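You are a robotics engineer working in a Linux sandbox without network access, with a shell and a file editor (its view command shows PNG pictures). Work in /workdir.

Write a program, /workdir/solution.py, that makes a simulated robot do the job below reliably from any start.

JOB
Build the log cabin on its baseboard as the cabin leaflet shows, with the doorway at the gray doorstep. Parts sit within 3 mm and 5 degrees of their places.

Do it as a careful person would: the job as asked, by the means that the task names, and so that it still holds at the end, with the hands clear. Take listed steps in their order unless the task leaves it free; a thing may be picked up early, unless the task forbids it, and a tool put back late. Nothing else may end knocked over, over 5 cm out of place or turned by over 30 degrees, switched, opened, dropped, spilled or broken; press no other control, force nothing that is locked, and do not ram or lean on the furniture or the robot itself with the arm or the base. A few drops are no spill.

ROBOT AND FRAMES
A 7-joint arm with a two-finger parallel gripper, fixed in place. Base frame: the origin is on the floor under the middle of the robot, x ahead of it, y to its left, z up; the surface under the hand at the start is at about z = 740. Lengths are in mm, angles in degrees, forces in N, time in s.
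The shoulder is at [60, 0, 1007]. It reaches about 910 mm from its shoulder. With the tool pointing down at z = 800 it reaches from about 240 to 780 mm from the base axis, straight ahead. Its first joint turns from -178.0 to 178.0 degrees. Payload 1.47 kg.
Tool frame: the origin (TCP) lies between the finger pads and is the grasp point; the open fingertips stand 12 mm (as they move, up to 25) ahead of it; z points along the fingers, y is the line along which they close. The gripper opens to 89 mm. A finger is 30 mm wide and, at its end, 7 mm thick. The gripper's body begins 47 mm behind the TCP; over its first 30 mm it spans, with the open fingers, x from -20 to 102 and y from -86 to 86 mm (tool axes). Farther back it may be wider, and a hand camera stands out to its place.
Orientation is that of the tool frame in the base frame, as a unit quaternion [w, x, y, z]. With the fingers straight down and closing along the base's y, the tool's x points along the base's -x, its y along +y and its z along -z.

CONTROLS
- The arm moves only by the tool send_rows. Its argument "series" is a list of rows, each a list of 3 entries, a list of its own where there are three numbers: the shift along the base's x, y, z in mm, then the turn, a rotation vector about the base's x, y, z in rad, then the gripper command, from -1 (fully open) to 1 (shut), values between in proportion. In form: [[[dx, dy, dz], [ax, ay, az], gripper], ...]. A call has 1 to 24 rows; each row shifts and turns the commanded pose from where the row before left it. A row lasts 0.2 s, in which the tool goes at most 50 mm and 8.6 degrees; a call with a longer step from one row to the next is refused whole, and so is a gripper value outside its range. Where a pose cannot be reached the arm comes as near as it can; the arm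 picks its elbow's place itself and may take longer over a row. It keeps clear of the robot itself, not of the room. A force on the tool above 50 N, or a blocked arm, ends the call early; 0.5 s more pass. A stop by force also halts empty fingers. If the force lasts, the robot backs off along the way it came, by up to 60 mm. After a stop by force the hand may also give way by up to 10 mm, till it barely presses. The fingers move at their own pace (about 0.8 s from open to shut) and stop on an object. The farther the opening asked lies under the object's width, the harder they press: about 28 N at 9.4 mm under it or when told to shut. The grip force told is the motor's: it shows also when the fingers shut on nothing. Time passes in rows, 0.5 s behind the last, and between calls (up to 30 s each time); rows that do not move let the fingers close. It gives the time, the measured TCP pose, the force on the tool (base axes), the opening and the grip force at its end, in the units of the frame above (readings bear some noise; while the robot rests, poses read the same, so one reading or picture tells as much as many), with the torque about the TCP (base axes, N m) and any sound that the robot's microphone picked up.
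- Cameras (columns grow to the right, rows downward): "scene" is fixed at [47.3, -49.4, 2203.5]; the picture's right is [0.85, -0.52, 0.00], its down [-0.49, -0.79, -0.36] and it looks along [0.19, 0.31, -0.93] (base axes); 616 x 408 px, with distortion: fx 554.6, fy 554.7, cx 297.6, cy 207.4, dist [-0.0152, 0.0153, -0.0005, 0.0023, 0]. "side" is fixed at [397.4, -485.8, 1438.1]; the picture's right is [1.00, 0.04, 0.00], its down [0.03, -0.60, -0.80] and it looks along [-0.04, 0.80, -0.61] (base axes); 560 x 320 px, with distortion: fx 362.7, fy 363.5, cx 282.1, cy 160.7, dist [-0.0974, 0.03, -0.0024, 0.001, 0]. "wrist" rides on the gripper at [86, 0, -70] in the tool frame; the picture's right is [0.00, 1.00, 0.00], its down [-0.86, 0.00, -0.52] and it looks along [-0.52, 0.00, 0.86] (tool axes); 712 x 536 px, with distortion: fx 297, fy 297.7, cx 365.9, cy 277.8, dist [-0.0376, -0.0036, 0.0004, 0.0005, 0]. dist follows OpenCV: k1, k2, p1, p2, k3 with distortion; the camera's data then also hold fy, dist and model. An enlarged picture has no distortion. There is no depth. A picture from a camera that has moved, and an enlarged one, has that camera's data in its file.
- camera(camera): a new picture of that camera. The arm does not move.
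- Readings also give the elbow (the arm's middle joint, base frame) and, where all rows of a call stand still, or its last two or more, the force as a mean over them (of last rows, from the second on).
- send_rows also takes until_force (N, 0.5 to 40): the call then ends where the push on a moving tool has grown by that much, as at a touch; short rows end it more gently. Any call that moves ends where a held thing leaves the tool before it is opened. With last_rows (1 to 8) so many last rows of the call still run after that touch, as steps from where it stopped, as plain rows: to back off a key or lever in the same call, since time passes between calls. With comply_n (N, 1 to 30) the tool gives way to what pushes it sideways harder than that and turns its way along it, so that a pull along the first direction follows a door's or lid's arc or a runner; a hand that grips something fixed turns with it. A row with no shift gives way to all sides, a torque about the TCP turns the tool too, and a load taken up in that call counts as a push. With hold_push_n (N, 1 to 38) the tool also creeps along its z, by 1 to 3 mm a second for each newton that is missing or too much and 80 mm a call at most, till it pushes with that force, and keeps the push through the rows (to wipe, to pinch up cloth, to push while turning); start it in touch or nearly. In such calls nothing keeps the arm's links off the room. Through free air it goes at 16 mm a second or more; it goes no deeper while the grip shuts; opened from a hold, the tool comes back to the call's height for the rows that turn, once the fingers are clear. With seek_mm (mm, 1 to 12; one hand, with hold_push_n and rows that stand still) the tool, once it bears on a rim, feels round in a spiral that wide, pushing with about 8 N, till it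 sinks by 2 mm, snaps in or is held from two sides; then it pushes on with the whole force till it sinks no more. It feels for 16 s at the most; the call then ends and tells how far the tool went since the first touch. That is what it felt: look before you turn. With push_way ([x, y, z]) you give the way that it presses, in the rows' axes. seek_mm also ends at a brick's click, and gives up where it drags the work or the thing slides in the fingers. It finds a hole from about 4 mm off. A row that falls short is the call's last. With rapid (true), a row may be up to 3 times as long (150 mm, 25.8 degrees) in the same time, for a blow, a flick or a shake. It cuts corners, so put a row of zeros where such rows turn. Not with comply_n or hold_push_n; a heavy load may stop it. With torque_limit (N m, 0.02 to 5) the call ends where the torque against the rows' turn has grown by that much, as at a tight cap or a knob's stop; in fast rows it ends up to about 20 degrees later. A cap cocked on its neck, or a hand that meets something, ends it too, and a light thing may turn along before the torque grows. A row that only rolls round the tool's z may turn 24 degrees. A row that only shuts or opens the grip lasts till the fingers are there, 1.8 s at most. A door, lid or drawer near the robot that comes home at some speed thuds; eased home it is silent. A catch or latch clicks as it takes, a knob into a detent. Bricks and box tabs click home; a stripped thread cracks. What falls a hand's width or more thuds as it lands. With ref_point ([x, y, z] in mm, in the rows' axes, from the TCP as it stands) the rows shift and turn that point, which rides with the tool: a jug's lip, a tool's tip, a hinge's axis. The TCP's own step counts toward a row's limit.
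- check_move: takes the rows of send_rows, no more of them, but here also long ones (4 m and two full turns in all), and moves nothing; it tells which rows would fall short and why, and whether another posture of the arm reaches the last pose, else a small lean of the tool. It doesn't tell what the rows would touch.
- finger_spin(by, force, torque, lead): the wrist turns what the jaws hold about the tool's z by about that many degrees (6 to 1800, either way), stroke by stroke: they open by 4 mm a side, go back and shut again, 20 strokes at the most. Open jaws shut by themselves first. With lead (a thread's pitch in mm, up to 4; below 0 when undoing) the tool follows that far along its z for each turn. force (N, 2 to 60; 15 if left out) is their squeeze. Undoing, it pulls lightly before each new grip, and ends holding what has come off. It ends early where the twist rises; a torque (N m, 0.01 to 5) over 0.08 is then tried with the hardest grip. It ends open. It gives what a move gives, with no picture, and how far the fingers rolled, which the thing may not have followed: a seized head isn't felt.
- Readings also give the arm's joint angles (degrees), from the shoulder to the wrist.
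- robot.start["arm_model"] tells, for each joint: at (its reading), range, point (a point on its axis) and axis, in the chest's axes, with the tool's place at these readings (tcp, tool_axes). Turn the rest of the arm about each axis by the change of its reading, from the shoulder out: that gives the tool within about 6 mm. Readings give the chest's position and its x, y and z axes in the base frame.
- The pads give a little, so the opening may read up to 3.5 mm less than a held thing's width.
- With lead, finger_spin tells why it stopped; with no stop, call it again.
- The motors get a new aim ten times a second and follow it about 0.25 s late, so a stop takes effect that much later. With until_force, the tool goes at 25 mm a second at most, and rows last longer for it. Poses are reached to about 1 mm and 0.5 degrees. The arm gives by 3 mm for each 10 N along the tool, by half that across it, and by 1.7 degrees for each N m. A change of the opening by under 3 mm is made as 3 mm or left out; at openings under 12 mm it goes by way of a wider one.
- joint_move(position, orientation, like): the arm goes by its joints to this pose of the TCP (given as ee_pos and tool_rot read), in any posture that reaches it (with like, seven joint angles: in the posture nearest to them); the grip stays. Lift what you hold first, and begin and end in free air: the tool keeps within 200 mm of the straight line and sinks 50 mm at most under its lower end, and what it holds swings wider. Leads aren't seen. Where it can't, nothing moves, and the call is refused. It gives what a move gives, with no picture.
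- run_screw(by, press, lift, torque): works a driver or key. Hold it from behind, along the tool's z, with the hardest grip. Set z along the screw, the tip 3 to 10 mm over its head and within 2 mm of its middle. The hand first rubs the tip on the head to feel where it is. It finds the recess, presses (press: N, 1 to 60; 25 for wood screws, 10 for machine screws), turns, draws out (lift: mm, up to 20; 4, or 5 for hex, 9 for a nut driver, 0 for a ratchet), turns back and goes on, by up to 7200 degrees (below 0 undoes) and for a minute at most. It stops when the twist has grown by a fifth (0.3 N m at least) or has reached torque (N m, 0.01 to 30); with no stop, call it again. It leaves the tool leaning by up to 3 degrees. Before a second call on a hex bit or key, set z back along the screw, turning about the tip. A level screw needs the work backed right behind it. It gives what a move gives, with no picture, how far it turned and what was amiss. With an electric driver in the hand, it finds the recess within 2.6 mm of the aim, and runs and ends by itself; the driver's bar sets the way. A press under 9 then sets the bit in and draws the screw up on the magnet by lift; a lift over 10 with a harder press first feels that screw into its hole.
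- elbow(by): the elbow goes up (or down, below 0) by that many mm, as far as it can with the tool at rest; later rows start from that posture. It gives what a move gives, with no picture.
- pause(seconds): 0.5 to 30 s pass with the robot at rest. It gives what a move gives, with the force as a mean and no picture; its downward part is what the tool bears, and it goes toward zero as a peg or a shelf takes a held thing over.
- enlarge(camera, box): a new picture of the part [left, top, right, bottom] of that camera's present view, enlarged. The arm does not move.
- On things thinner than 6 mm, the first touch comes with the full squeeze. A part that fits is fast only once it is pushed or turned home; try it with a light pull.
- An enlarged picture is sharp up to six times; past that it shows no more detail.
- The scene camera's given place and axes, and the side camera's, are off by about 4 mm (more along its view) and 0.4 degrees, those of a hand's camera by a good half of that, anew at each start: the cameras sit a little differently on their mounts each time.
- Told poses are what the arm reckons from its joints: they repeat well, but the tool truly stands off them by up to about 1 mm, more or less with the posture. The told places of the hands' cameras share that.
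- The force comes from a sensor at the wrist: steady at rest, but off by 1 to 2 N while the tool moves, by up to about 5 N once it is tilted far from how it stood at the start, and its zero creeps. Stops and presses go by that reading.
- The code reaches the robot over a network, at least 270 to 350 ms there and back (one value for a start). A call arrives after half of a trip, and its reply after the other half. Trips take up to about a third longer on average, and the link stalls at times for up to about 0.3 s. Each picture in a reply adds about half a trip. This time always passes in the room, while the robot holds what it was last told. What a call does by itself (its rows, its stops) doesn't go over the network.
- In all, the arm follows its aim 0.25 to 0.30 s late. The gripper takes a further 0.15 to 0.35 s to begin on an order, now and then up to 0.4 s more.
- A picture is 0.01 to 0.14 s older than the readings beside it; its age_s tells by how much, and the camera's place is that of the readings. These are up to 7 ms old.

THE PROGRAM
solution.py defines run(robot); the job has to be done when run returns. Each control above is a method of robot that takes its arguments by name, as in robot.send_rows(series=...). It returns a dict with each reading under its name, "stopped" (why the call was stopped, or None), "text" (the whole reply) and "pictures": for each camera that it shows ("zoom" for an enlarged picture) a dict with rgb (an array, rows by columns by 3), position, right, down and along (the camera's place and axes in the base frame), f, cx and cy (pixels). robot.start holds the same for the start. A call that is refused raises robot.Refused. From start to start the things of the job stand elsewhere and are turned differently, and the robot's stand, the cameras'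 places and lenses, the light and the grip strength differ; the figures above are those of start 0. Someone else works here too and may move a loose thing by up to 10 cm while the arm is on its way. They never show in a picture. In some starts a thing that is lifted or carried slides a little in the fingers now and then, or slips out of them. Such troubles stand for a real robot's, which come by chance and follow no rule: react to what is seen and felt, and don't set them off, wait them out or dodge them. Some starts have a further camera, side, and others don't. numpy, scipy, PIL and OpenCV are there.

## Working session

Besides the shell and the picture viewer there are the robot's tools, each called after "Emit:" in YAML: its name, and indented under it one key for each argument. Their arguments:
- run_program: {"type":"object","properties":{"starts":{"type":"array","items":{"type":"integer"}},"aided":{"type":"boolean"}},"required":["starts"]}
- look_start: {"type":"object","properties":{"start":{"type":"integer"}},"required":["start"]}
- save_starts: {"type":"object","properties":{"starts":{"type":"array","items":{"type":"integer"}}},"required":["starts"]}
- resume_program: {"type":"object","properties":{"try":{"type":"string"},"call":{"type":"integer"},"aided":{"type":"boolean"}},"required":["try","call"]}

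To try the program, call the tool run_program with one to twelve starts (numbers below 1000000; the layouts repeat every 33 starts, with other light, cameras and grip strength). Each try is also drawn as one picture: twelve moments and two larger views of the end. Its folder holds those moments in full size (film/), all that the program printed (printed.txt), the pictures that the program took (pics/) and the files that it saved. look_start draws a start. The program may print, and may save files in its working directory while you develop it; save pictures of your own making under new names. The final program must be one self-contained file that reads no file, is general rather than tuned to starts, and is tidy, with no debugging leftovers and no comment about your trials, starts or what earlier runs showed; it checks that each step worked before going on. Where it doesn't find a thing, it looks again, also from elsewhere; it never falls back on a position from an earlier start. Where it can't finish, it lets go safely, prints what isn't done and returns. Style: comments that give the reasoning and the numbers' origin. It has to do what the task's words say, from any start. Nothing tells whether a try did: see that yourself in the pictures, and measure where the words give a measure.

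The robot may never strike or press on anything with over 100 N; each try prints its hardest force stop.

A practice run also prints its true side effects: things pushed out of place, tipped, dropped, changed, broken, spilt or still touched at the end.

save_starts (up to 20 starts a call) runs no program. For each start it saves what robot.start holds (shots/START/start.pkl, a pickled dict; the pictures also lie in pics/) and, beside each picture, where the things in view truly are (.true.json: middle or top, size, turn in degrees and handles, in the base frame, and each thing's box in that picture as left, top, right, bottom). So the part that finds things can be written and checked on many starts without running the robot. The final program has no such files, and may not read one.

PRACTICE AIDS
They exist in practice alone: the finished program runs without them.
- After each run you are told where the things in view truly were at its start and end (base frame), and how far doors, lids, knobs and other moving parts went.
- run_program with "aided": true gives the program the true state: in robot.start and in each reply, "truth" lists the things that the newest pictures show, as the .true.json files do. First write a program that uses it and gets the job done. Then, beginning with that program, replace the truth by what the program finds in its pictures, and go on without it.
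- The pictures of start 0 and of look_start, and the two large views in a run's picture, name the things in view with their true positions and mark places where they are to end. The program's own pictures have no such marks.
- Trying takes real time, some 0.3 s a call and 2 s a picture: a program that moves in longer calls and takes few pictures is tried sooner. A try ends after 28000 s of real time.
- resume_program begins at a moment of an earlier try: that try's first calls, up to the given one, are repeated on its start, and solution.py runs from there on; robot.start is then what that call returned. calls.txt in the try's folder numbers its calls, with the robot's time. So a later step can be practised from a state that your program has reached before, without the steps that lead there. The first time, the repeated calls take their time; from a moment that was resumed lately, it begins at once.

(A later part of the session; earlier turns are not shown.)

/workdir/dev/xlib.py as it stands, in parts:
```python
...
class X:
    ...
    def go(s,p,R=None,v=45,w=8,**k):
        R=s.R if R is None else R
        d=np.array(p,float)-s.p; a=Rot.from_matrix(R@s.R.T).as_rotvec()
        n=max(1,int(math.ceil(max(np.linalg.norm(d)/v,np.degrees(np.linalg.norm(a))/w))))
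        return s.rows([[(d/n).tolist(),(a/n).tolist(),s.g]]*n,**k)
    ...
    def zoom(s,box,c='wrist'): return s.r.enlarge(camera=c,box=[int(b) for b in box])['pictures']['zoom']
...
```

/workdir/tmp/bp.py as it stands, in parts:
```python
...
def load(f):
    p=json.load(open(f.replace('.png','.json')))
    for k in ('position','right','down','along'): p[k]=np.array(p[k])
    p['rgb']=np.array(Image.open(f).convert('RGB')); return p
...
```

View /workdir/tmp/a.png

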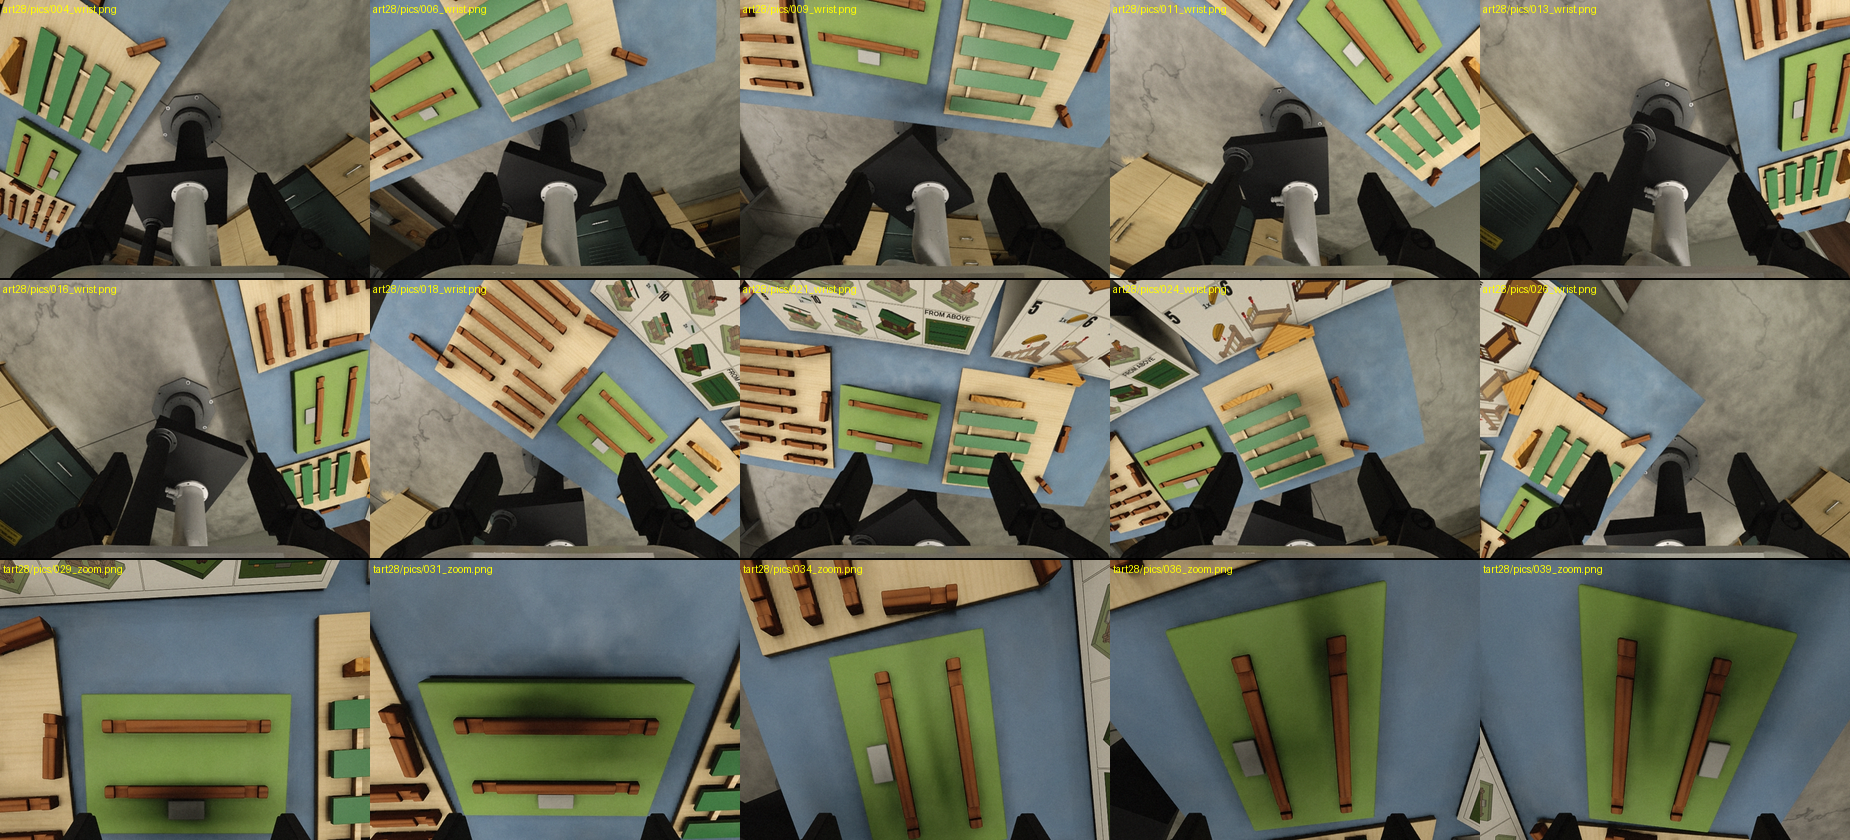

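```bash
cd /workdir; cat > dev/10_base.py <<'E'
"""Builds the log cabin of the leaflet on its baseboard.

The hand's camera maps the table, and each part's pose is found by fitting a
model of its edges to pictures. A part that lies on its side is first turned
upright. Just above its seat the held part and the cabin are measured in one
picture, so that the errors of the camera's mount and of the arm cancel. Each
part is looked at again once it is let go. Lengths are in mm, angles in degrees.
"""
import itertools
import math

import cv2
import numpy as np
from scipy.spatial import ConvexHull
from scipy.spatial.transform import Rotation


# ---------------------------------------------------------------- geometry

UP = np.array([0.0, 0.0, 1.0])


def unit(v):
    v = np.asarray(v, float)
    return v / np.linalg.norm(v, axis=-1, keepdims=True).clip(1e-12)


def wrap(angle):
    return (angle + 180.0) % 360.0 - 180.0


def heading(v):
    return math.degrees(math.atan2(v[1], v[0]))


def level(angle):
    """The level unit vector with that heading."""
    return np.array([math.cos(math.radians(angle)), math.sin(math.radians(angle)), 0.0])


def shift(x=0.0, y=0.0, z=0.0):
    T = np.eye(4)
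    T[:3, 3] = x, y, z
    return T


def turn(x=0.0, y=0.0, z=0.0):
    """The pose for a rotation vector in degrees."""
    T = np.eye(4)
    T[:3, :3] = Rotation.from_rotvec([x, y, z], degrees=True).as_matrix()
    return T


def frame(axes, origin):
    T = shift(*origin)
    T[:3, :3] = axes
    return T


def inv(T):
    return frame(T[:3, :3].T, -T[:3, :3].T @ T[:3, 3])


def carry(T, points):
    return np.asarray(points, float) @ T[:3, :3].T + T[:3, 3]


def twist(T):
    """Shift and rotation vector (degrees) of a pose, as six numbers."""
    return np.r_[T[:3, 3], Rotation.from_matrix(T[:3, :3]).as_rotvec(degrees=True)]


def untwist(v):
    return shift(*v[:3]) @ turn(*v[3:])


def angle_between(a, b):
    return math.degrees(math.acos(float(np.clip(unit(a) @ unit(b), -1, 1))))


E
cat > dev/20_shapes.py <<'E'
# ---------------------------------------------------------------- the parts
# All sizes were measured in enlarged pictures of the parts. A part's x runs
# along it and its z points up when it stands as in the cabin.

LOG_W, LOG_H = 14.0, 19.5          # section of a log
LOG_ROUND = 3.7                    # radius of the section's corners
NOTCH_W, NOTCH_D = 15.8, LOG_H / 4
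BAY_X, BAY_Y = 76.0, 38.0          # the walls' middles on the baseboard
BASE_L, BASE_W, BASE_H = 244.0, 168.0, 21.0
GABLE_L, GABLE_W, GABLE_H = 134.0, 14.6, 51.4
EAVE_X, EAVE_Z = 58.5, 17.0        # the corner where a gable's slope meets its lip
SLOPE = 30.0
SLAT_L, SLAT_W, SLAT_H = 200.0, 32.5, 4.0


class Shape:
    """A rigid thing made of convex pieces, each given as (paint, corners)."""

    def __init__(self, pieces):
        self.paints = [paint for paint, _ in pieces]
        self.corners = [np.array(c, float) for _, c in pieces]
        self.points = np.vstack(self.corners)
        self.low, self.high = self.points.min(0), self.points.max(0)
        hulls = [ConvexHull(c) for c in self.corners]
        self.planes = [np.unique(h.equations.round(5), axis=0) for h in hulls]
        rows = [row for k, hull in enumerate(hulls) for row in self._edge_samples(k, hull)]
        self.at, self.tangent, self.side_a, self.side_b, self.span, self.piece = (
            np.array(column) for column in zip(*rows))

    def _edge_samples(self, k, hull, step=2.5):
        for face, (corners, neighbours) in enumerate(zip(hull.simplices, hull.neighbors)):
            for opposite, other in enumerate(neighbours):
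                a, b = hull.equations[face, :3], hull.equations[other, :3]
                if other < face or a @ b > 0.9999:
                    continue
                p, q = hull.points[np.delete(corners, opposite)]
                length = np.linalg.norm(q - p)
                count = max(1, round(length / step))
                for point in p + np.outer((np.arange(count) + 0.5) / count, q - p):
                    # Where two pieces join, the picture shows no edge.
                    if not any((planes[:, :3] @ point + planes[:, 3]).max() < 0.02
                               for j, planes in enumerate(self.planes) if j != k):
                        yield point, (q - p) / length, a, b, length / count, k


def box(x0, x1, y0, y1, z0, z1):
    return list(itertools.product((x0, x1), (y0, y1), (z0, z1)))


def log_pieces(length, notches, y=0.0, sill=False):
    """A log; a sill is a log's upper half."""
    arc = np.radians([0, 30, 60, 90])
    section = [(y + sy * (LOG_W / 2 - LOG_ROUND * (1 - math.cos(a))),
                sz * (LOG_H / 2 - LOG_ROUND * (1 - math.sin(a))))
               for sy in (-1, 1) for sz in (-1, 1) for a in arc]
    if sill:
        section = [(sy, max(sz, 0.0)) for sy, sz in section]
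    cuts = [-length / 2] + [n + s * NOTCH_W / 2 for n in notches for s in (-1, 1)] + [length / 2]
    pieces = [("log", [(x, sy, sz) for x in ends for sy, sz in section])
              for ends in zip(cuts[::2], cuts[1::2])]
    return pieces + [("log", box(n - NOTCH_W / 2, n + NOTCH_W / 2, y - LOG_W / 2, y + LOG_W / 2,
                                 0.0 if sill else -NOTCH_D, NOTCH_D)) for n in notches]


def gable_pieces():
    """The origin lies half a log's height over the foot, as for the logs."""
    inner, outer, end = BAY_Y - NOTCH_W / 2, BAY_Y + NOTCH_W / 2, GABLE_L / 2
    outlines = [[(-EAVE_X, NOTCH_D), (EAVE_X, NOTCH_D), (EAVE_X, EAVE_Z), (0, GABLE_H),
                 (-EAVE_X, EAVE_Z)], [(-inner, 0), (inner, 0), (inner, NOTCH_D), (-inner, NOTCH_D)]]
    for s in (-1, 1):
        lip = [(EAVE_X, 0), (end, 0), (end, 19.4), (61.3, 22.0), (EAVE_X, EAVE_Z)]
        foot = [(outer, 0), (EAVE_X, 0), (EAVE_X, NOTCH_D), (outer, NOTCH_D)]
        outlines += [[(s * x, z) for x, z in outline] for outline in (lip, foot)]
    return [("gable", [(x, s * GABLE_W / 2, z - LOG_H / 2) for x, z in outline for s in (-1, 1)])
            for outline in outlines]


SHAPES = {
    "long": Shape(log_pieces(190.0, (-BAY_X, BAY_X))),
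    "end": Shape(log_pieces(114.0, (-BAY_Y, BAY_Y))),
    "door": Shape(log_pieces(75.0, (18.5,))),        # its notch is at the +x end
    "gable": Shape(gable_pieces()),
    "slat": Shape([("slat", box(-SLAT_L / 2, SLAT_L / 2, -SLAT_W / 2, SLAT_W / 2,
                                -SLAT_H / 2, SLAT_H / 2))]),
    # The baseboard's origin is the middle of its top; the doorstep lies toward -y.
    "base": Shape([("base", box(-BASE_L / 2, BASE_L / 2, -BASE_W / 2, BASE_W / 2, -BASE_H, 0)),
                   ("step", box(-22, 22, -71, -47, 0, 5))]
                  + log_pieces(190.0, (-BAY_X, BAY_X), -BAY_Y, sill=True)
                  + log_pieces(190.0, (-BAY_X, BAY_X), BAY_Y, sill=True)),
}


class Body:
    """A thing of some kind and its pose in the base frame."""

    def __init__(self, kind, T):
        self.kind, self.shape, self.T = kind, SHAPES[kind], T
        self.match = 0.0           # share of its outline that the last fit found in the pictures

    @property
    def middle(self):
        return carry(self.T, (self.shape.low + self.shape.high) / 2)

    @property
    def points(self):
        return carry(self.T, self.shape.points)

    def hits(self, eye, targets, short=0.3):
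        """For each target, the piece (or -1) that the sight line meets `short` mm before it."""
        back = inv(self.T)
        eye, targets = carry(back, eye), carry(back, targets)
        rays = targets - eye
        ends = 1 - short / np.linalg.norm(rays, axis=1)
        first, found = ends.copy(), np.full(len(targets), -1)
        with np.errstate(divide="ignore", invalid="ignore"):
            cuts = (np.array([self.shape.low, self.shape.high])[:, None] - eye) / rays
            near = np.flatnonzero(cuts.min(0).max(1) < np.minimum(cuts.max(0).min(1), ends))
            for k, planes in enumerate(self.shape.planes if len(near) else ()):
                # The pieces are shrunk a little, or an edge would hide itself.
                gap = planes[:, :3] @ eye + planes[:, 3] + 0.08
                rate = rays[near] @ planes[:, :3].T
                cut = -gap / rate
                enter = np.where(rate < 0, cut, 0).max(1)
                leave = np.where(rate >= 0, cut, np.inf).min(1)
                met = (enter < leave) & (enter < first[near])
                first[near[met]], found[near[met]] = enter[met], k
        return found


E
python3 - <<'E'
import sys; sys.path.insert(0,'/workdir/tmp')
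from bp import *
def c(f,pts,s=1):
    im=np.array(Image.open(f).convert('RGB')).astype(float)
    for n,(u,v) in pts.items():
        u=int(u*s);v=int(v*s);m=im[v-1:v+2,u-1:u+2].reshape(-1,3).mean(0); k=m+4; print(n,m.round(),'%.2f %.2f'%(np.log(k[0]/k[1]),np.log(k[2]/k[1])))
d='/workdir/runs/005_start13/pics/'
c(d+'008_zoom.png',dict(log=(400,240),logedge=(400,305),table=(400,400),board=(200,60)),1/.88)
c(d+'013_zoom.png',dict(logend=(300,75),log=(300,200),boardside=(100,175),floor=(560,420)),1/.88)
c(d+'023_zoom.png',dict(gside=(300,220),gtop=(400,275),slat=(300,370),slatside=(300,343),shadow=(250,325)),1/.88)
c(d+'038_zoom.png',dict(slat=(300,160),slat2=(300,50),slatsh=(430,370),base=(40,150),finger=(50,440),rail=(238,110)),1/.88)
c(d+'047_zoom.png',dict(baseside=(200,350),base=(220,390),step=(290,435)),1/.88)
c(d+'055_zoom.png',dict(red=(120,80),red2=(120,330),white=(170,310),leaf=(300,250)),1/.88)
E
```

```text
log [105.  63.  35.] 0.49 -0.54
logedge [78. 42. 23.] 0.58 -0.53
table [ 72.  93. 113.] -0.24 0.19
board [183. 172. 140.] 0.06 -0.20
logend [17. 12. 10.] 0.23 -0.15
log [76. 42. 23.] 0.56 -0.54
boardside [12. 15. 18.] -0.17 0.15
floor [55. 58. 57.] -0.05 -0.01
gside [57. 32. 14.] 0.54 -0.69
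gtop [176. 132.  65.] 0.28 -0.67
slat [43. 97. 57.] -0.77 -0.51
slatside [15. 15. 12.] 0.01 -0.18
shadow [13. 12.  9.] 0.08 -0.17
slat [114. 156. 131.] -0.31 -0.17
slat2 [ 82. 132.  97.] -0.46 -0.30
slatsh [39. 71. 49.] -0.56 -0.35
base [117. 152.  89.] -0.25 -0.52
finger [13. 14. 15.] -0.06 0.01
rail [207. 194. 163.] 0.06 -0.17
baseside [24. 37. 21.] -0.40 -0.50
base [125. 163.  95.] -0.26 -0.52
step [156. 164. 162.] -0.05 -0.01
red [118. 109.  97.] 0.07 -0.12
red2 [139. 136. 120.] 0.02 -0.12
white [127. 103.  93.] 0.20 -0.10
leaf [164. 168. 161.] -0.02 -0.04
```

```bash
cd /workdir; cat > dev/30_vision.py <<'E'
# ---------------------------------------------------------------- pictures

# The hand's camera in the tool frame, as the robot's data give it.
EYE = frame(np.c_[[0, 1, 0], unit([-0.856, 0, -0.517]), unit([-0.517, 0, 0.856])],
            [85.8, 0.0, -70.7])
# Paints as ranges of (ln R/G, ln B/G), which shading hardly changes: from the
# lit to the shaded look, read off pictures that were balanced on the baseboard.
PAINTS = {
    "log": ((0.40, -0.45), (0.70, -0.65)),
    "gable": ((0.26, -0.70), (0.60, -0.85)),
    "slat": ((-0.30, -0.18), (-0.90, -0.62)),
    "base": ((-0.22, -0.55), (-0.35, -0.85)),
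    "step": ((-0.03, -0.03), (0.0, 0.0)),
    "board": ((0.06, -0.20), (0.13, -0.36)),
    "table": ((-0.20, 0.14), (-0.45, 0.32)),
}
BASE_TINT = np.array([-0.25, -0.60])


def tint(rgb):
    """The 4 grey levels that are added keep the grain of dark pixels small."""
    logs = np.log(np.maximum(rgb, 0) + 4.0)
    return logs[..., [0, 2]] - logs[..., 1:2]


def likeness(paint, tints, spread=0.2):
    a, b = np.array(PAINTS[paint], np.float32)
    along = np.clip((tints - a) @ (b - a) / ((b - a) @ (b - a)), 0, 1)
    return np.exp(-((tints - a - along[..., None] * (b - a)) ** 2).sum(-1) / spread ** 2)


def tip_ahead(opening):
    """The fingertips' lead over the TCP: they swing on 42 mm links, from 12 to 24.4 mm."""
    return -17.2 + math.sqrt(42.0 ** 2 - ((opening - 28.0) / 2) ** 2) if opening > 28 else 24.6


class View:
    """A picture without distortion, and the camera that took it."""

    def __init__(self, picture, opening=None, mount=np.eye(4), cast=np.zeros(2)):
        self.f, self.centre = picture["f"], np.array([picture["cx"], picture["cy"]])
        rgb = np.asarray(picture["rgb"], np.float32)
        self.known = np.ones(rgb.shape[:2], np.float32)
        if picture.get("dist") is not None:
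            told = np.array([[self.f, 0, self.centre[0]], [0, picture["fy"], self.centre[1]],
                             [0, 0, 1]])
            ideal = told.copy()
            ideal[1, 1] = self.f
            rgb, self.known = (cv2.undistort(image, told, np.array(picture["dist"], float),
                                             None, ideal) for image in (rgb, self.known))
        self.rgb = cv2.GaussianBlur(rgb, (0, 0), 0.7)
        axes = Rotation.from_matrix(np.c_[picture["right"], picture["down"], picture["along"]])
        self.told = frame(axes.as_matrix(), picture["position"])
        self.T = self.told @ mount
        self.cast = cast
        self.opening = opening     # None for a fixed camera

    @property
    def eye(self):
        return self.T[:3, 3]

    @property
    def tool(self):
        return self.told @ inv(EYE)

    def project(self, points):
        local = carry(inv(self.T), points)
        depth = local[..., 2].clip(1.0)
        return self.centre + self.f * local[..., :2] / depth[..., None], depth

    def sees(self, points, margin=4):
        """Which points lie in the picture and aren't behind the fingers."""
        pixels, depth = self.project(points)
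        size = np.array(self.rgb.shape[1::-1])
        seen = (depth > 20) & ((pixels > margin) & (pixels < size - 1 - margin)).all(-1)
        if self.opening is not None:
            eye, local = carry(inv(self.tool), self.eye), carry(inv(self.tool), points)
            reach = np.minimum(1, (tip_ahead(self.opening) + 3 - eye[2])
                               / (local[..., 2] - eye[2]).clip(1e-3))
            seen &= eye[0] + reach * (local[..., 0] - eye[0]) > 20
        return seen

    def sample(self, pixels, image=None):
        return cv2.remap(self.rgb if image is None else image, pixels.astype(np.float32), None,
                         cv2.INTER_LINEAR, borderMode=cv2.BORDER_REPLICATE)


class Edges:
    """A body's visible edge points in a view, each with the picture's edges across it."""

    def __init__(self, body, view, others, reach):
        shape, R = body.shape, body.T[:3, :3]
        at, a, b = carry(body.T, shape.at), shape.side_a @ R.T, shape.side_b @ R.T
        sight = unit(at - view.eye)
        swap = ((a - b) * sight).sum(1) > 0
        a, b = np.where(swap[:, None], b, a), np.where(swap[:, None], a, b)
        face_a, face_b = -(a * sight).sum(1), -(b * sight).sum(1)
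        outline = (face_a > 0) & (face_b <= 0)
        # The light comes from above: a crease shows where its faces rise differently.
        crease = (face_b > 0.15) & ((a * b).sum(1) < 0.7) & (abs(a[:, 2] - b[:, 2]) > 0.4)
        keep = np.flatnonzero((outline | crease) & view.sees(at))
        for other in others:
            keep = keep[other.hits(view.eye, at[keep]) < 0]
        self.view, self.at, self.span = view, at[keep], shape.span[keep]
        self.count = len(keep)
        if not self.count:
            return
        a, b, sight, outline, face_a = a[keep], b[keep], sight[keep], outline[keep], face_a[keep]
        tangent = shape.tangent[keep] @ R.T
        self.span = self.span * np.linalg.norm(np.cross(tangent, sight), axis=1)
        # `across` is square to the edge and to the sight line, and leads away from face a.
        self.across = unit(np.cross(tangent, sight))
        over_a = np.cross(tangent, a)
        over_a *= -np.sign((over_a * b).sum(1, keepdims=True))
        self.across *= -np.sign((self.across * over_a).sum(1, keepdims=True) + 1e-9)
        paints = np.array(shape.paints)[shape.piece[keep]]
        alike = ~outline
        for other in others:
            behind = other.hits(view.eye, self.at + self.across + 300 * sight)
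            alike |= (behind >= 0) & (np.array(other.shape.paints)[behind] == paints)
        brighter = np.where(outline, 0, np.sign(a[:, 2] - b[:, 2]))
        self._search(reach, paints, alike, brighter, outline & (a[:, 2] < 0.1) & (face_a > 0.12))
        self.sure = ~alike

    def _search(self, reach, paints, alike, brighter, shaded):
        view = self.view
        pixels, depth = view.project(self.at)
        self.grain = depth / view.f                              # mm for a pixel
        pitch = max(np.median(self.grain), 0.2)
        way = view.project(self.at + pitch * self.across)[0] - pixels
        n = int(reach / pitch) + 6
        steps = np.arange(-n, n + 1)
        line = pixels[:, None] + steps[None, :, None] * way[:, None]
        aside = way[:, None, ::-1] * [1.5, -1.5]
        rgb = sum(view.sample(line + k * aside) for k in (-1, 0, 1)) / 3
        rise = np.linalg.norm(rgb[:, 2:] - rgb[:, :-2], axis=2)
        before, peak, after = rise[:, 2:-4], rise[:, 3:-3], rise[:, 4:-2]
        self.offsets = pitch * (steps[4:-4] + np.clip(
            0.5 * (after - before) / np.maximum(2 * peak - before - after, 1e-3), -0.5, 0.5))
        inner = (rgb[:, 1:-7] + rgb[:, 2:-6]) / 2
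        outer = (rgb[:, 6:-2] + rgb[:, 7:-1]) / 2
        contrast = np.linalg.norm(np.log((inner + 15) / (outer + 15)), axis=2)
        step_down = (inner - outer).sum(2) > 0
        dark = np.clip((48 - inner.max(2)) / 22, 0, 1)
        like_in, like_out = np.zeros((2,) + peak.shape)
        for paint in set(paints):
            rows = paints == paint
            like_in[rows] = likeness(paint, tint(inner[rows]) - view.cast)
            like_out[rows] = likeness(paint, tint(outer[rows]) - view.cast)
        # An outline has the part's paint inside and another outside. A steep
        # face may be nearly black, and is darker than the ground behind it.
        trust = np.where(shaded[:, None], np.maximum(like_in, dark) * np.where(step_down, 0.2, 1),
                         np.maximum(like_in, 0.25 * dark)) * (1 - 0.9 * like_out)
        order = np.where(brighter[:, None] == 0, 0.3, 0.6 * (step_down == (brighter[:, None] > 0)))
        trust = np.where(alike[:, None], order * np.maximum(like_in, like_out), trust)
        self.weights = (trust * contrast ** 2 / (contrast ** 2 + 0.25 ** 2)
                        * ((peak > before) & (peak >= after) & (peak > 3)))

    def pull(self, moved, width):
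        """Mean offset and weight of the picture's edges near points that have `moved` across."""
        width = np.maximum(width, 0.7 * self.grain)[:, None]
        gaps = self.offsets - moved[:, None]
        near = self.weights * np.exp(-0.5 * (gaps / width) ** 2)
        total = near.sum(1)
        return (near * gaps).sum(1) / (total + 1e-9), total / (total + 0.15)


def fit(bodies, views, slack, others=(), reach=(6, 3, 1.5), about=None, mount_slack=None):
    """Moves the bodies as one until their edges lie on the pictures' edges.

    slack: how far (mm and degrees, in the frame `about`) they are expected to be off.
    With mount_slack the camera's seat on the hand is fitted too, and returned.
    Sets each body's match.
    """
    about = bodies[0].T.copy() if about is None else about
    starts, seats = [b.T for b in bodies], [v.T for v in views]
    everything = list(bodies) + [b for b in others if b not in bodies]
    stiffness = np.r_[slack, np.full(6, 1e-6) if mount_slack is None else mount_slack] ** -2.0
    change = np.zeros(12)
    for limit in reach:
        seen = [(b, Edges(b, v, everything, limit)) for b in bodies for v in views]
        seen = [(b, e) for b, e in seen if e.count]
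        here = about @ untwist(change[:6])
        slopes = [np.c_[_slopes(e, here), -_slopes(e, e.view.T)] for _, e in seen]
        step = np.zeros(12)
        for width in limit * np.array([0.6, 0.45, 0.35, 0.25, 0.18, 0.18]):
            normal, side = np.diag(stiffness), -stiffness * (change + step)
            for (_, e), slope in zip(seen, slopes):
                gap, weight = e.pull(slope @ step, width)
                # Neighbouring points err alike: 8 mm of edge count as one measurement.
                weight = weight * e.span / 8 / (0.15 ** 2 + (0.4 * e.grain) ** 2)
                normal, side = normal + (slope.T * weight) @ slope, side + slope.T @ (weight * gap)
            step += np.linalg.solve(normal, side)
        change += step
        for body, start in zip(bodies, starts):
            body.T = about @ untwist(change[:6]) @ inv(about) @ start
        for view, seat in zip(views, seats):
            view.T = seat @ untwist(change[6:])
    for body in bodies:
        found, total = 0.0, 15.0   # a scrap of outline proves little
        for (owner, e), slope in zip(seen, slopes):
            if owner is body:
                found += (e.pull(slope @ step, 0.4)[1] * e.span)[e.sure].sum()
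                total += e.span[e.sure].sum()
        body.match = found / total
    return untwist(change[6:])


def _slopes(edges, T):
    """How far each point moves across its edge for 1 mm or 1 degree of a twist in frame T."""
    moment = np.radians(np.cross(edges.at - T[:3, 3], edges.across))
    return np.c_[edges.across @ T[:3, :3], moment @ T[:3, :3]]


E
cat > dev/dbg.py <<'E'
import glob, json, os, pickle, time
from PIL import Image
np.set_printoptions(precision=2,suppress=True,linewidth=200)
def loadpic(f):
    p=json.load(open(f.replace('.png','.json')))
    p['rgb']=np.array(Image.open(f).convert('RGB')); return p
def overlay(view,bodies,others=(),s=1.5,gam=0.7):
    im=cv2.resize((255*(view.rgb.clip(0,255)/255)**gam).astype('u1'),None,fx=s,fy=s,interpolation=cv2.INTER_CUBIC)
    for b in bodies:
        e=Edges(b,view,list(bodies)+list(others),1.5)
        if not e.count: continue
        g,w=e.pull(np.zeros(e.count),0.4)
        for u,ww,su in zip(view.project(e.at)[0],w,e.sure):
            c=((0,255,0) if su else (0,255,255)) if ww>.4 else ((255,0,0) if su else (255,0,255))
            cv2.circle(im,tuple(int(x) for x in ((u+.5)*s-.5)*16),16,c,-1,cv2.LINE_AA,4)
    return im
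def sheet(ims,out,cols,labels=None):
    w=max(i.shape[1] for i in ims);h=max(i.shape[0] for i in ims); rows=(len(ims)+cols-1)//cols
    M=np.zeros((h*rows,w*cols,3),'u1')
    for k,i in enumerate(ims):
        M[(k//cols)*h:(k//cols)*h+i.shape[0],(k%cols)*w:(k%cols)*w+i.shape[1]]=i
        if labels: cv2.putText(M,str(labels[k]),((k%cols)*w+3,(k//cols)*h+14),0,.5,(255,255,0))
    Image.fromarray(M).save(out)
def desc(b):
    T=b.T; return '%s %s yaw %.1f pitch %.1f roll %.1f m %.2f'%(b.kind,b.middle.round(1),heading(T[:3,0]),math.degrees(math.asin(T[2,0])),math.degrees(math.atan2(T[2,1],T[2,2])),b.match)
E
cat > dev/load.py <<'E'
import glob as _g
for _f in sorted(_g.glob('/workdir/dev/[0-9][0-9]_*.py'))+['/workdir/dev/dbg.py']: exec(compile(open(_f).read(),_f,'exec'))
E
cat > tmp/t1.py <<'E'
import time; t=time.time()
exec(open('/workdir/dev/load.py').read()); print(time.time()-t)
for run,c,yaw in (('006_start28',[254,441,761],-48),('006_start1',[410,372,761],-43)):
    V=[View(loadpic(f),89) for f in sorted(glob.glob(f'runs/{run}/pics/*zoom.png'))]
    b=Body('base',shift(*c)@turn(z=yaw)); t=time.time()
    m=fit([b],V,[5,5,1,.2,.2,2],reach=(12,8,4,2,1.5),mount_slack=[3,3,3,.4,.4,.4]); print(desc(b),twist(m),time.time()-t)
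    for v in V:
        k=Body('base',b.T); fit([k],[v],[5,5,5,1,1,2],reach=(3,1.5)); print('  ',twist(inv(b.T)@k.T),round(k.match,2))
sheet([overlay(v,[b],s=1.3) for v in V[:4]],'tmp/a.png',2)
E
python3 tmp/t1.py
```

```text
0.8495042324066162
base [257.8 443.7 751.1] yaw -47.5 pitch -0.0 roll -6.4 m 0.31 [-0.57  3.13 -1.82  0.47  0.21 -0.53] 0.27961206436157227
   [-0.13  3.27 -2.11 -8.42  0.14  0.1 ] 0.38
   [-0.01  0.48  6.38  6.74  0.18 -0.08] 0.48
   [-3.7   0.05 -9.8   5.77  1.33  0.41] 0.48
   [-0.1   0.06 -0.09 -0.41  0.83  0.17] 0.49
   [ 0.08 -0.04 -0.02 -0.37 -0.91 -0.19] 0.48
   [  3.72   0.11 -10.5    5.79  -1.52  -0.41] 0.48
base [412.8 377.1 750.8] yaw -42.8 pitch -0.1 roll -6.5 m 0.32 [-0.09  2.43 -0.1   0.61  0.08 -0.17] 0.24303483963012695
   [ 0.36  2.57 -1.39 -7.77  0.08  0.02] 0.42
   [-0.02  0.2   6.52  6.87 -0.01 -0.07] 0.48
   [-2.99 -0.03 -8.88  5.27  1.63  0.55] 0.47
   [-0.11  0.04  0.04 -0.5   0.95  0.23] 0.5
   [ 0.12  0.03  0.02 -0.35 -0.97 -0.32] 0.5
   [ 3.74  0.12 -9.78  5.77 -1.41 -0.47] 0.5
```

View /workdir/tmp/a.png

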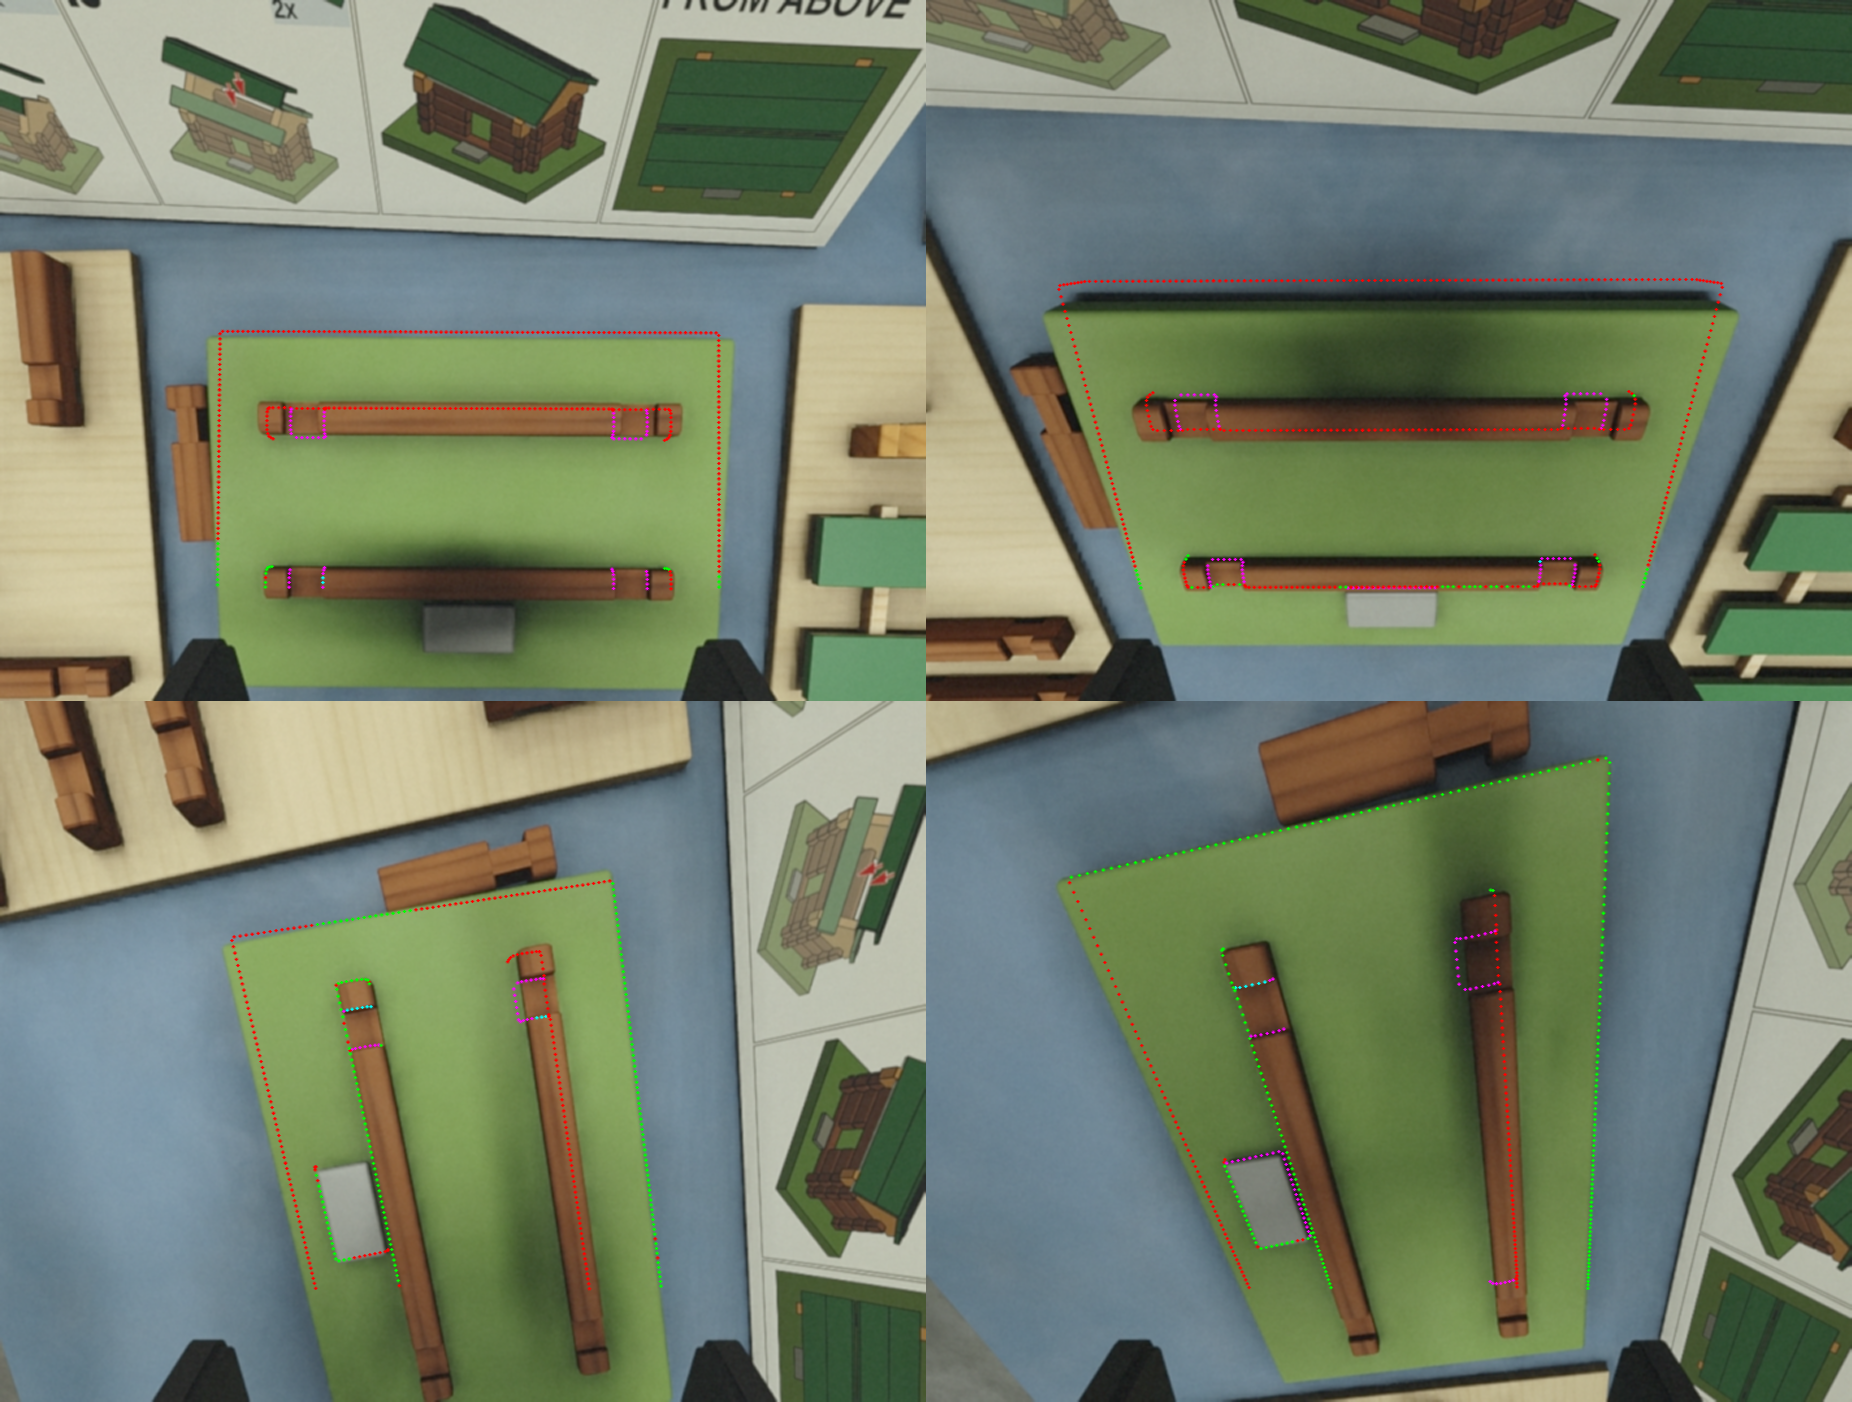

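```bash
cd /workdir; python3 - <<'E'
import re
s=open('dev/20_shapes.py').read()
s=s.replace("""                               for j, planes in enumerate(self.planes) if j != k):""","""                               for j, planes in enumerate(self.planes)
                               if j != k and self.paints[j] == self.paints[k]):""")
s=s.replace("Where two pieces join, the","Where two pieces of one paint join, the")
open('dev/20_shapes.py','w').write(s)
s=open('dev/30_vision.py').read()
s=s.replace("""        self._search(reach, paints, alike, brighter, outline & (a[:, 2] < 0.1) & (face_a > 0.12))
        self.sure = ~alike""","""        shaded = outline & (a[:, 2] < 0.1) & (face_a > 0.12)
        self._search(reach, paints, alike, brighter, shaded)
        self.sure = ~alike
        # The foot of a steep face runs into its own shadow, so it is a poor measure.
        self.worth = self.span * np.where(shaded, 0.15, 1.0)""")
s=s.replace("weight * e.span / 8","weight * e.worth / 8")
open('dev/30_vision.py','w').write(s)
E
cat > tmp/pfit.py <<'E'
exec(open('/workdir/dev/load.py').read())
def pfit(make,p0,names,sets,iters=(5,3,2,1.5,1.2,1),sig=None):
    """sets: list of dict(T,views,slack); shared shape params, per-set pose+mount"""
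    p=np.array(p0,float)
    for reach in iters:
        sh=make(p); 
        from scipy.spatial import cKDTree
        D=[]
        for k in range(len(p)):
            q=p.copy(); q[k]+=1e-3; s2=make(q); d,i=cKDTree(s2.at).query(sh.at); dd=(s2.at[i]-sh.at)/1e-3; dd[d>.01]=0; D.append(dd)
        D=np.array(D); tree=cKDTree(sh.at)
        n=len(p); N=n+12*len(sets); rows=[]
        for j,S in enumerate(sets):
            b=Body('base',S['T']); b.shape=sh
            for v in S['views']:
                e=Edges(b,v,[b],reach)
                if not e.count: continue
                i=tree.query(carry(inv(b.T),e.at))[1]
                J=np.zeros((e.count,N)); J[:,:n]=np.einsum('kij,ij->ik',D[:,i],e.across@b.T[:3,:3])
                J[:,n+12*j:n+12*j+12]=np.c_[_slopes(e,b.T),-_slopes(e,v.T)]; rows.append((e,J))
        st=np.r_[np.full(n,1.) if sig is None else sig,np.concatenate([S['slack'] for S in sets])]**-2.; x=np.zeros(N)
        for w in reach*np.array([.6,.4,.3,.2,.2]):
            H=np.diag(st); g=-st*x
            for e,J in rows:
                gap,wt=e.pull(J@x,w); wt=wt*e.worth/8/(.15**2+(.4*e.grain)**2); H=H+(J.T*wt)@J; g=g+J.T@(wt*gap)
            x+=np.linalg.solve(H,g)
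        p+=x[:n]
        for j,S in enumerate(sets):
            S['T']=S['T']@untwist(x[n+12*j:][:6]); m=untwist(x[n+12*j+6:][:6])
            for v in S['views']: v.T=v.T@m
    sd=np.sqrt(np.diag(np.linalg.inv(H)))[:n]
    print(' '.join('%s=%.2f(%.2f)'%t for t in zip(names,p,sd)))
    return p,make(p)
def mkbase(p):
    L,y0,y1,h,bx,by,ll,sx,s0,s1,sh,lw,nw=p
    global LOG_W,NOTCH_W
    LOG_W,NOTCH_W=lw,nw
    return Shape([("base",box(-L/2,L/2,y0,y1,-21,-h)),("step",box(-sx,sx,s0,s1,-h,sh))]+log_pieces(ll,(-bx,bx),-by,True)+log_pieces(ll,(-bx,bx),by,True))
if __name__=='__main__':
    sets=[]
    for run,c,yaw in (('006_start28',[254,441,761],-48),('006_start1',[410,372,761],-43),('004_start13',[337,376,761],-41)):
        F=sorted(glob.glob(f'runs/{run}/pics/*zoom.png')); F=F[6:] if '13' in run else F
        sets.append(dict(T=shift(*c)@turn(z=yaw)@shift(y=8),views=[View(loadpic(f),89) for f in F],slack=[3,3,1,.01,.01,2,3,3,3,.4,.4,.4]))
    p,sh=pfit(mkbase,[244,-92,76,0,76,38,190,22,-71,-47,5,14,15.8],'L y0 y1 h bx by ll sx s0 s1 sh lw nw'.split(),sets,iters=(8,5,3,2,1.5,1.2,1))
    ims=[]
    for S in sets:
        b=Body('base',S['T']); b.shape=sh; v=S['views'][0]; print(desc(b),twist(inv(v.told)@v.T))
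        for v in S['views'][:6]:
            k=Body('base',b.T); k.shape=sh; fit([k],[v],[5,5,5,1e-3,1e-3,2],reach=(3,1.5)); print('  ',twist(inv(b.T)@k.T),round(k.match,2))
    sheet([overlay(v,[b],s=1.3) for v in [S['views'][i] for i in (1,4,7,10)]],'tmp/a.png',2)
E
python3 tmp/pfit.py
```

```text
L=240.78(0.33) y0=-90.74(0.12) y1=74.78(0.10) h=2.07(0.05) bx=75.14(0.11) by=37.63(0.05) ll=187.30(0.26) sx=20.97(0.04) s0=-70.46(0.10) s1=-48.33(0.08) sh=5.19(0.06) lw=14.47(0.03) nw=16.36(0.05)
base [254.  440.4 756.2] yaw -47.6 pitch -0.0 roll -0.0 m 0.00 [-0.8  -0.79  3.36  0.    0.24 -0.37]
   [-0.    0.01  0.11 -0.   -0.   -0.  ] 0.72
   [-0.14  0.04 -0.01  0.   -0.   -0.01] 0.66
   [0.11 0.13 0.12 0.   0.   0.03] 0.76
   [ 0.07 -0.1   0.12  0.   -0.   -0.04] 0.77
   [ 0.1  -0.16  0.2   0.   -0.    0.03] 0.77
   [ 0.02  0.12 -0.32 -0.   -0.   -0.01] 0.77
base [409.5 373.3 756.5] yaw -43.1 pitch -0.0 roll 0.0 m 0.00 [ 0.1  -1.16  4.87  0.21  0.02  0.08]
   [ 0.12  0.03  0.14 -0.   -0.    0.  ] 0.76
   [-0.06 -0.08 -0.05  0.   -0.   -0.01] 0.66
   [ 0.12  0.03  0.06 -0.    0.    0.  ] 0.78
   [-0.13 -0.02  0.04  0.    0.    0.01] 0.79
   [ 0.07 -0.1   0.09 -0.    0.    0.02] 0.79
   [ 0.02  0.14 -0.38 -0.   -0.   -0.04] 0.78
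base [337.4 377.1 756.1] yaw -41.4 pitch -0.0 roll 0.0 m 0.00 [ 2.02 -4.51  4.83 -0.22 -0.12  0.24]
   [-0.05  0.1  -0.24  0.    0.    0.03] 0.78
   [ 0.22 -0.16  0.29 -0.    0.    0.08] 0.8
   [ 0.3  -0.05 -0.62 -0.   -0.    0.03] 0.8
   [-0.04  0.02 -0.08 -0.   -0.   -0.07] 0.68
   [-0.02 -0.16  0.01  0.   -0.   -0.16] 0.8
   [-0.17  0.01  0.24  0.   -0.    0.08] 0.8
```

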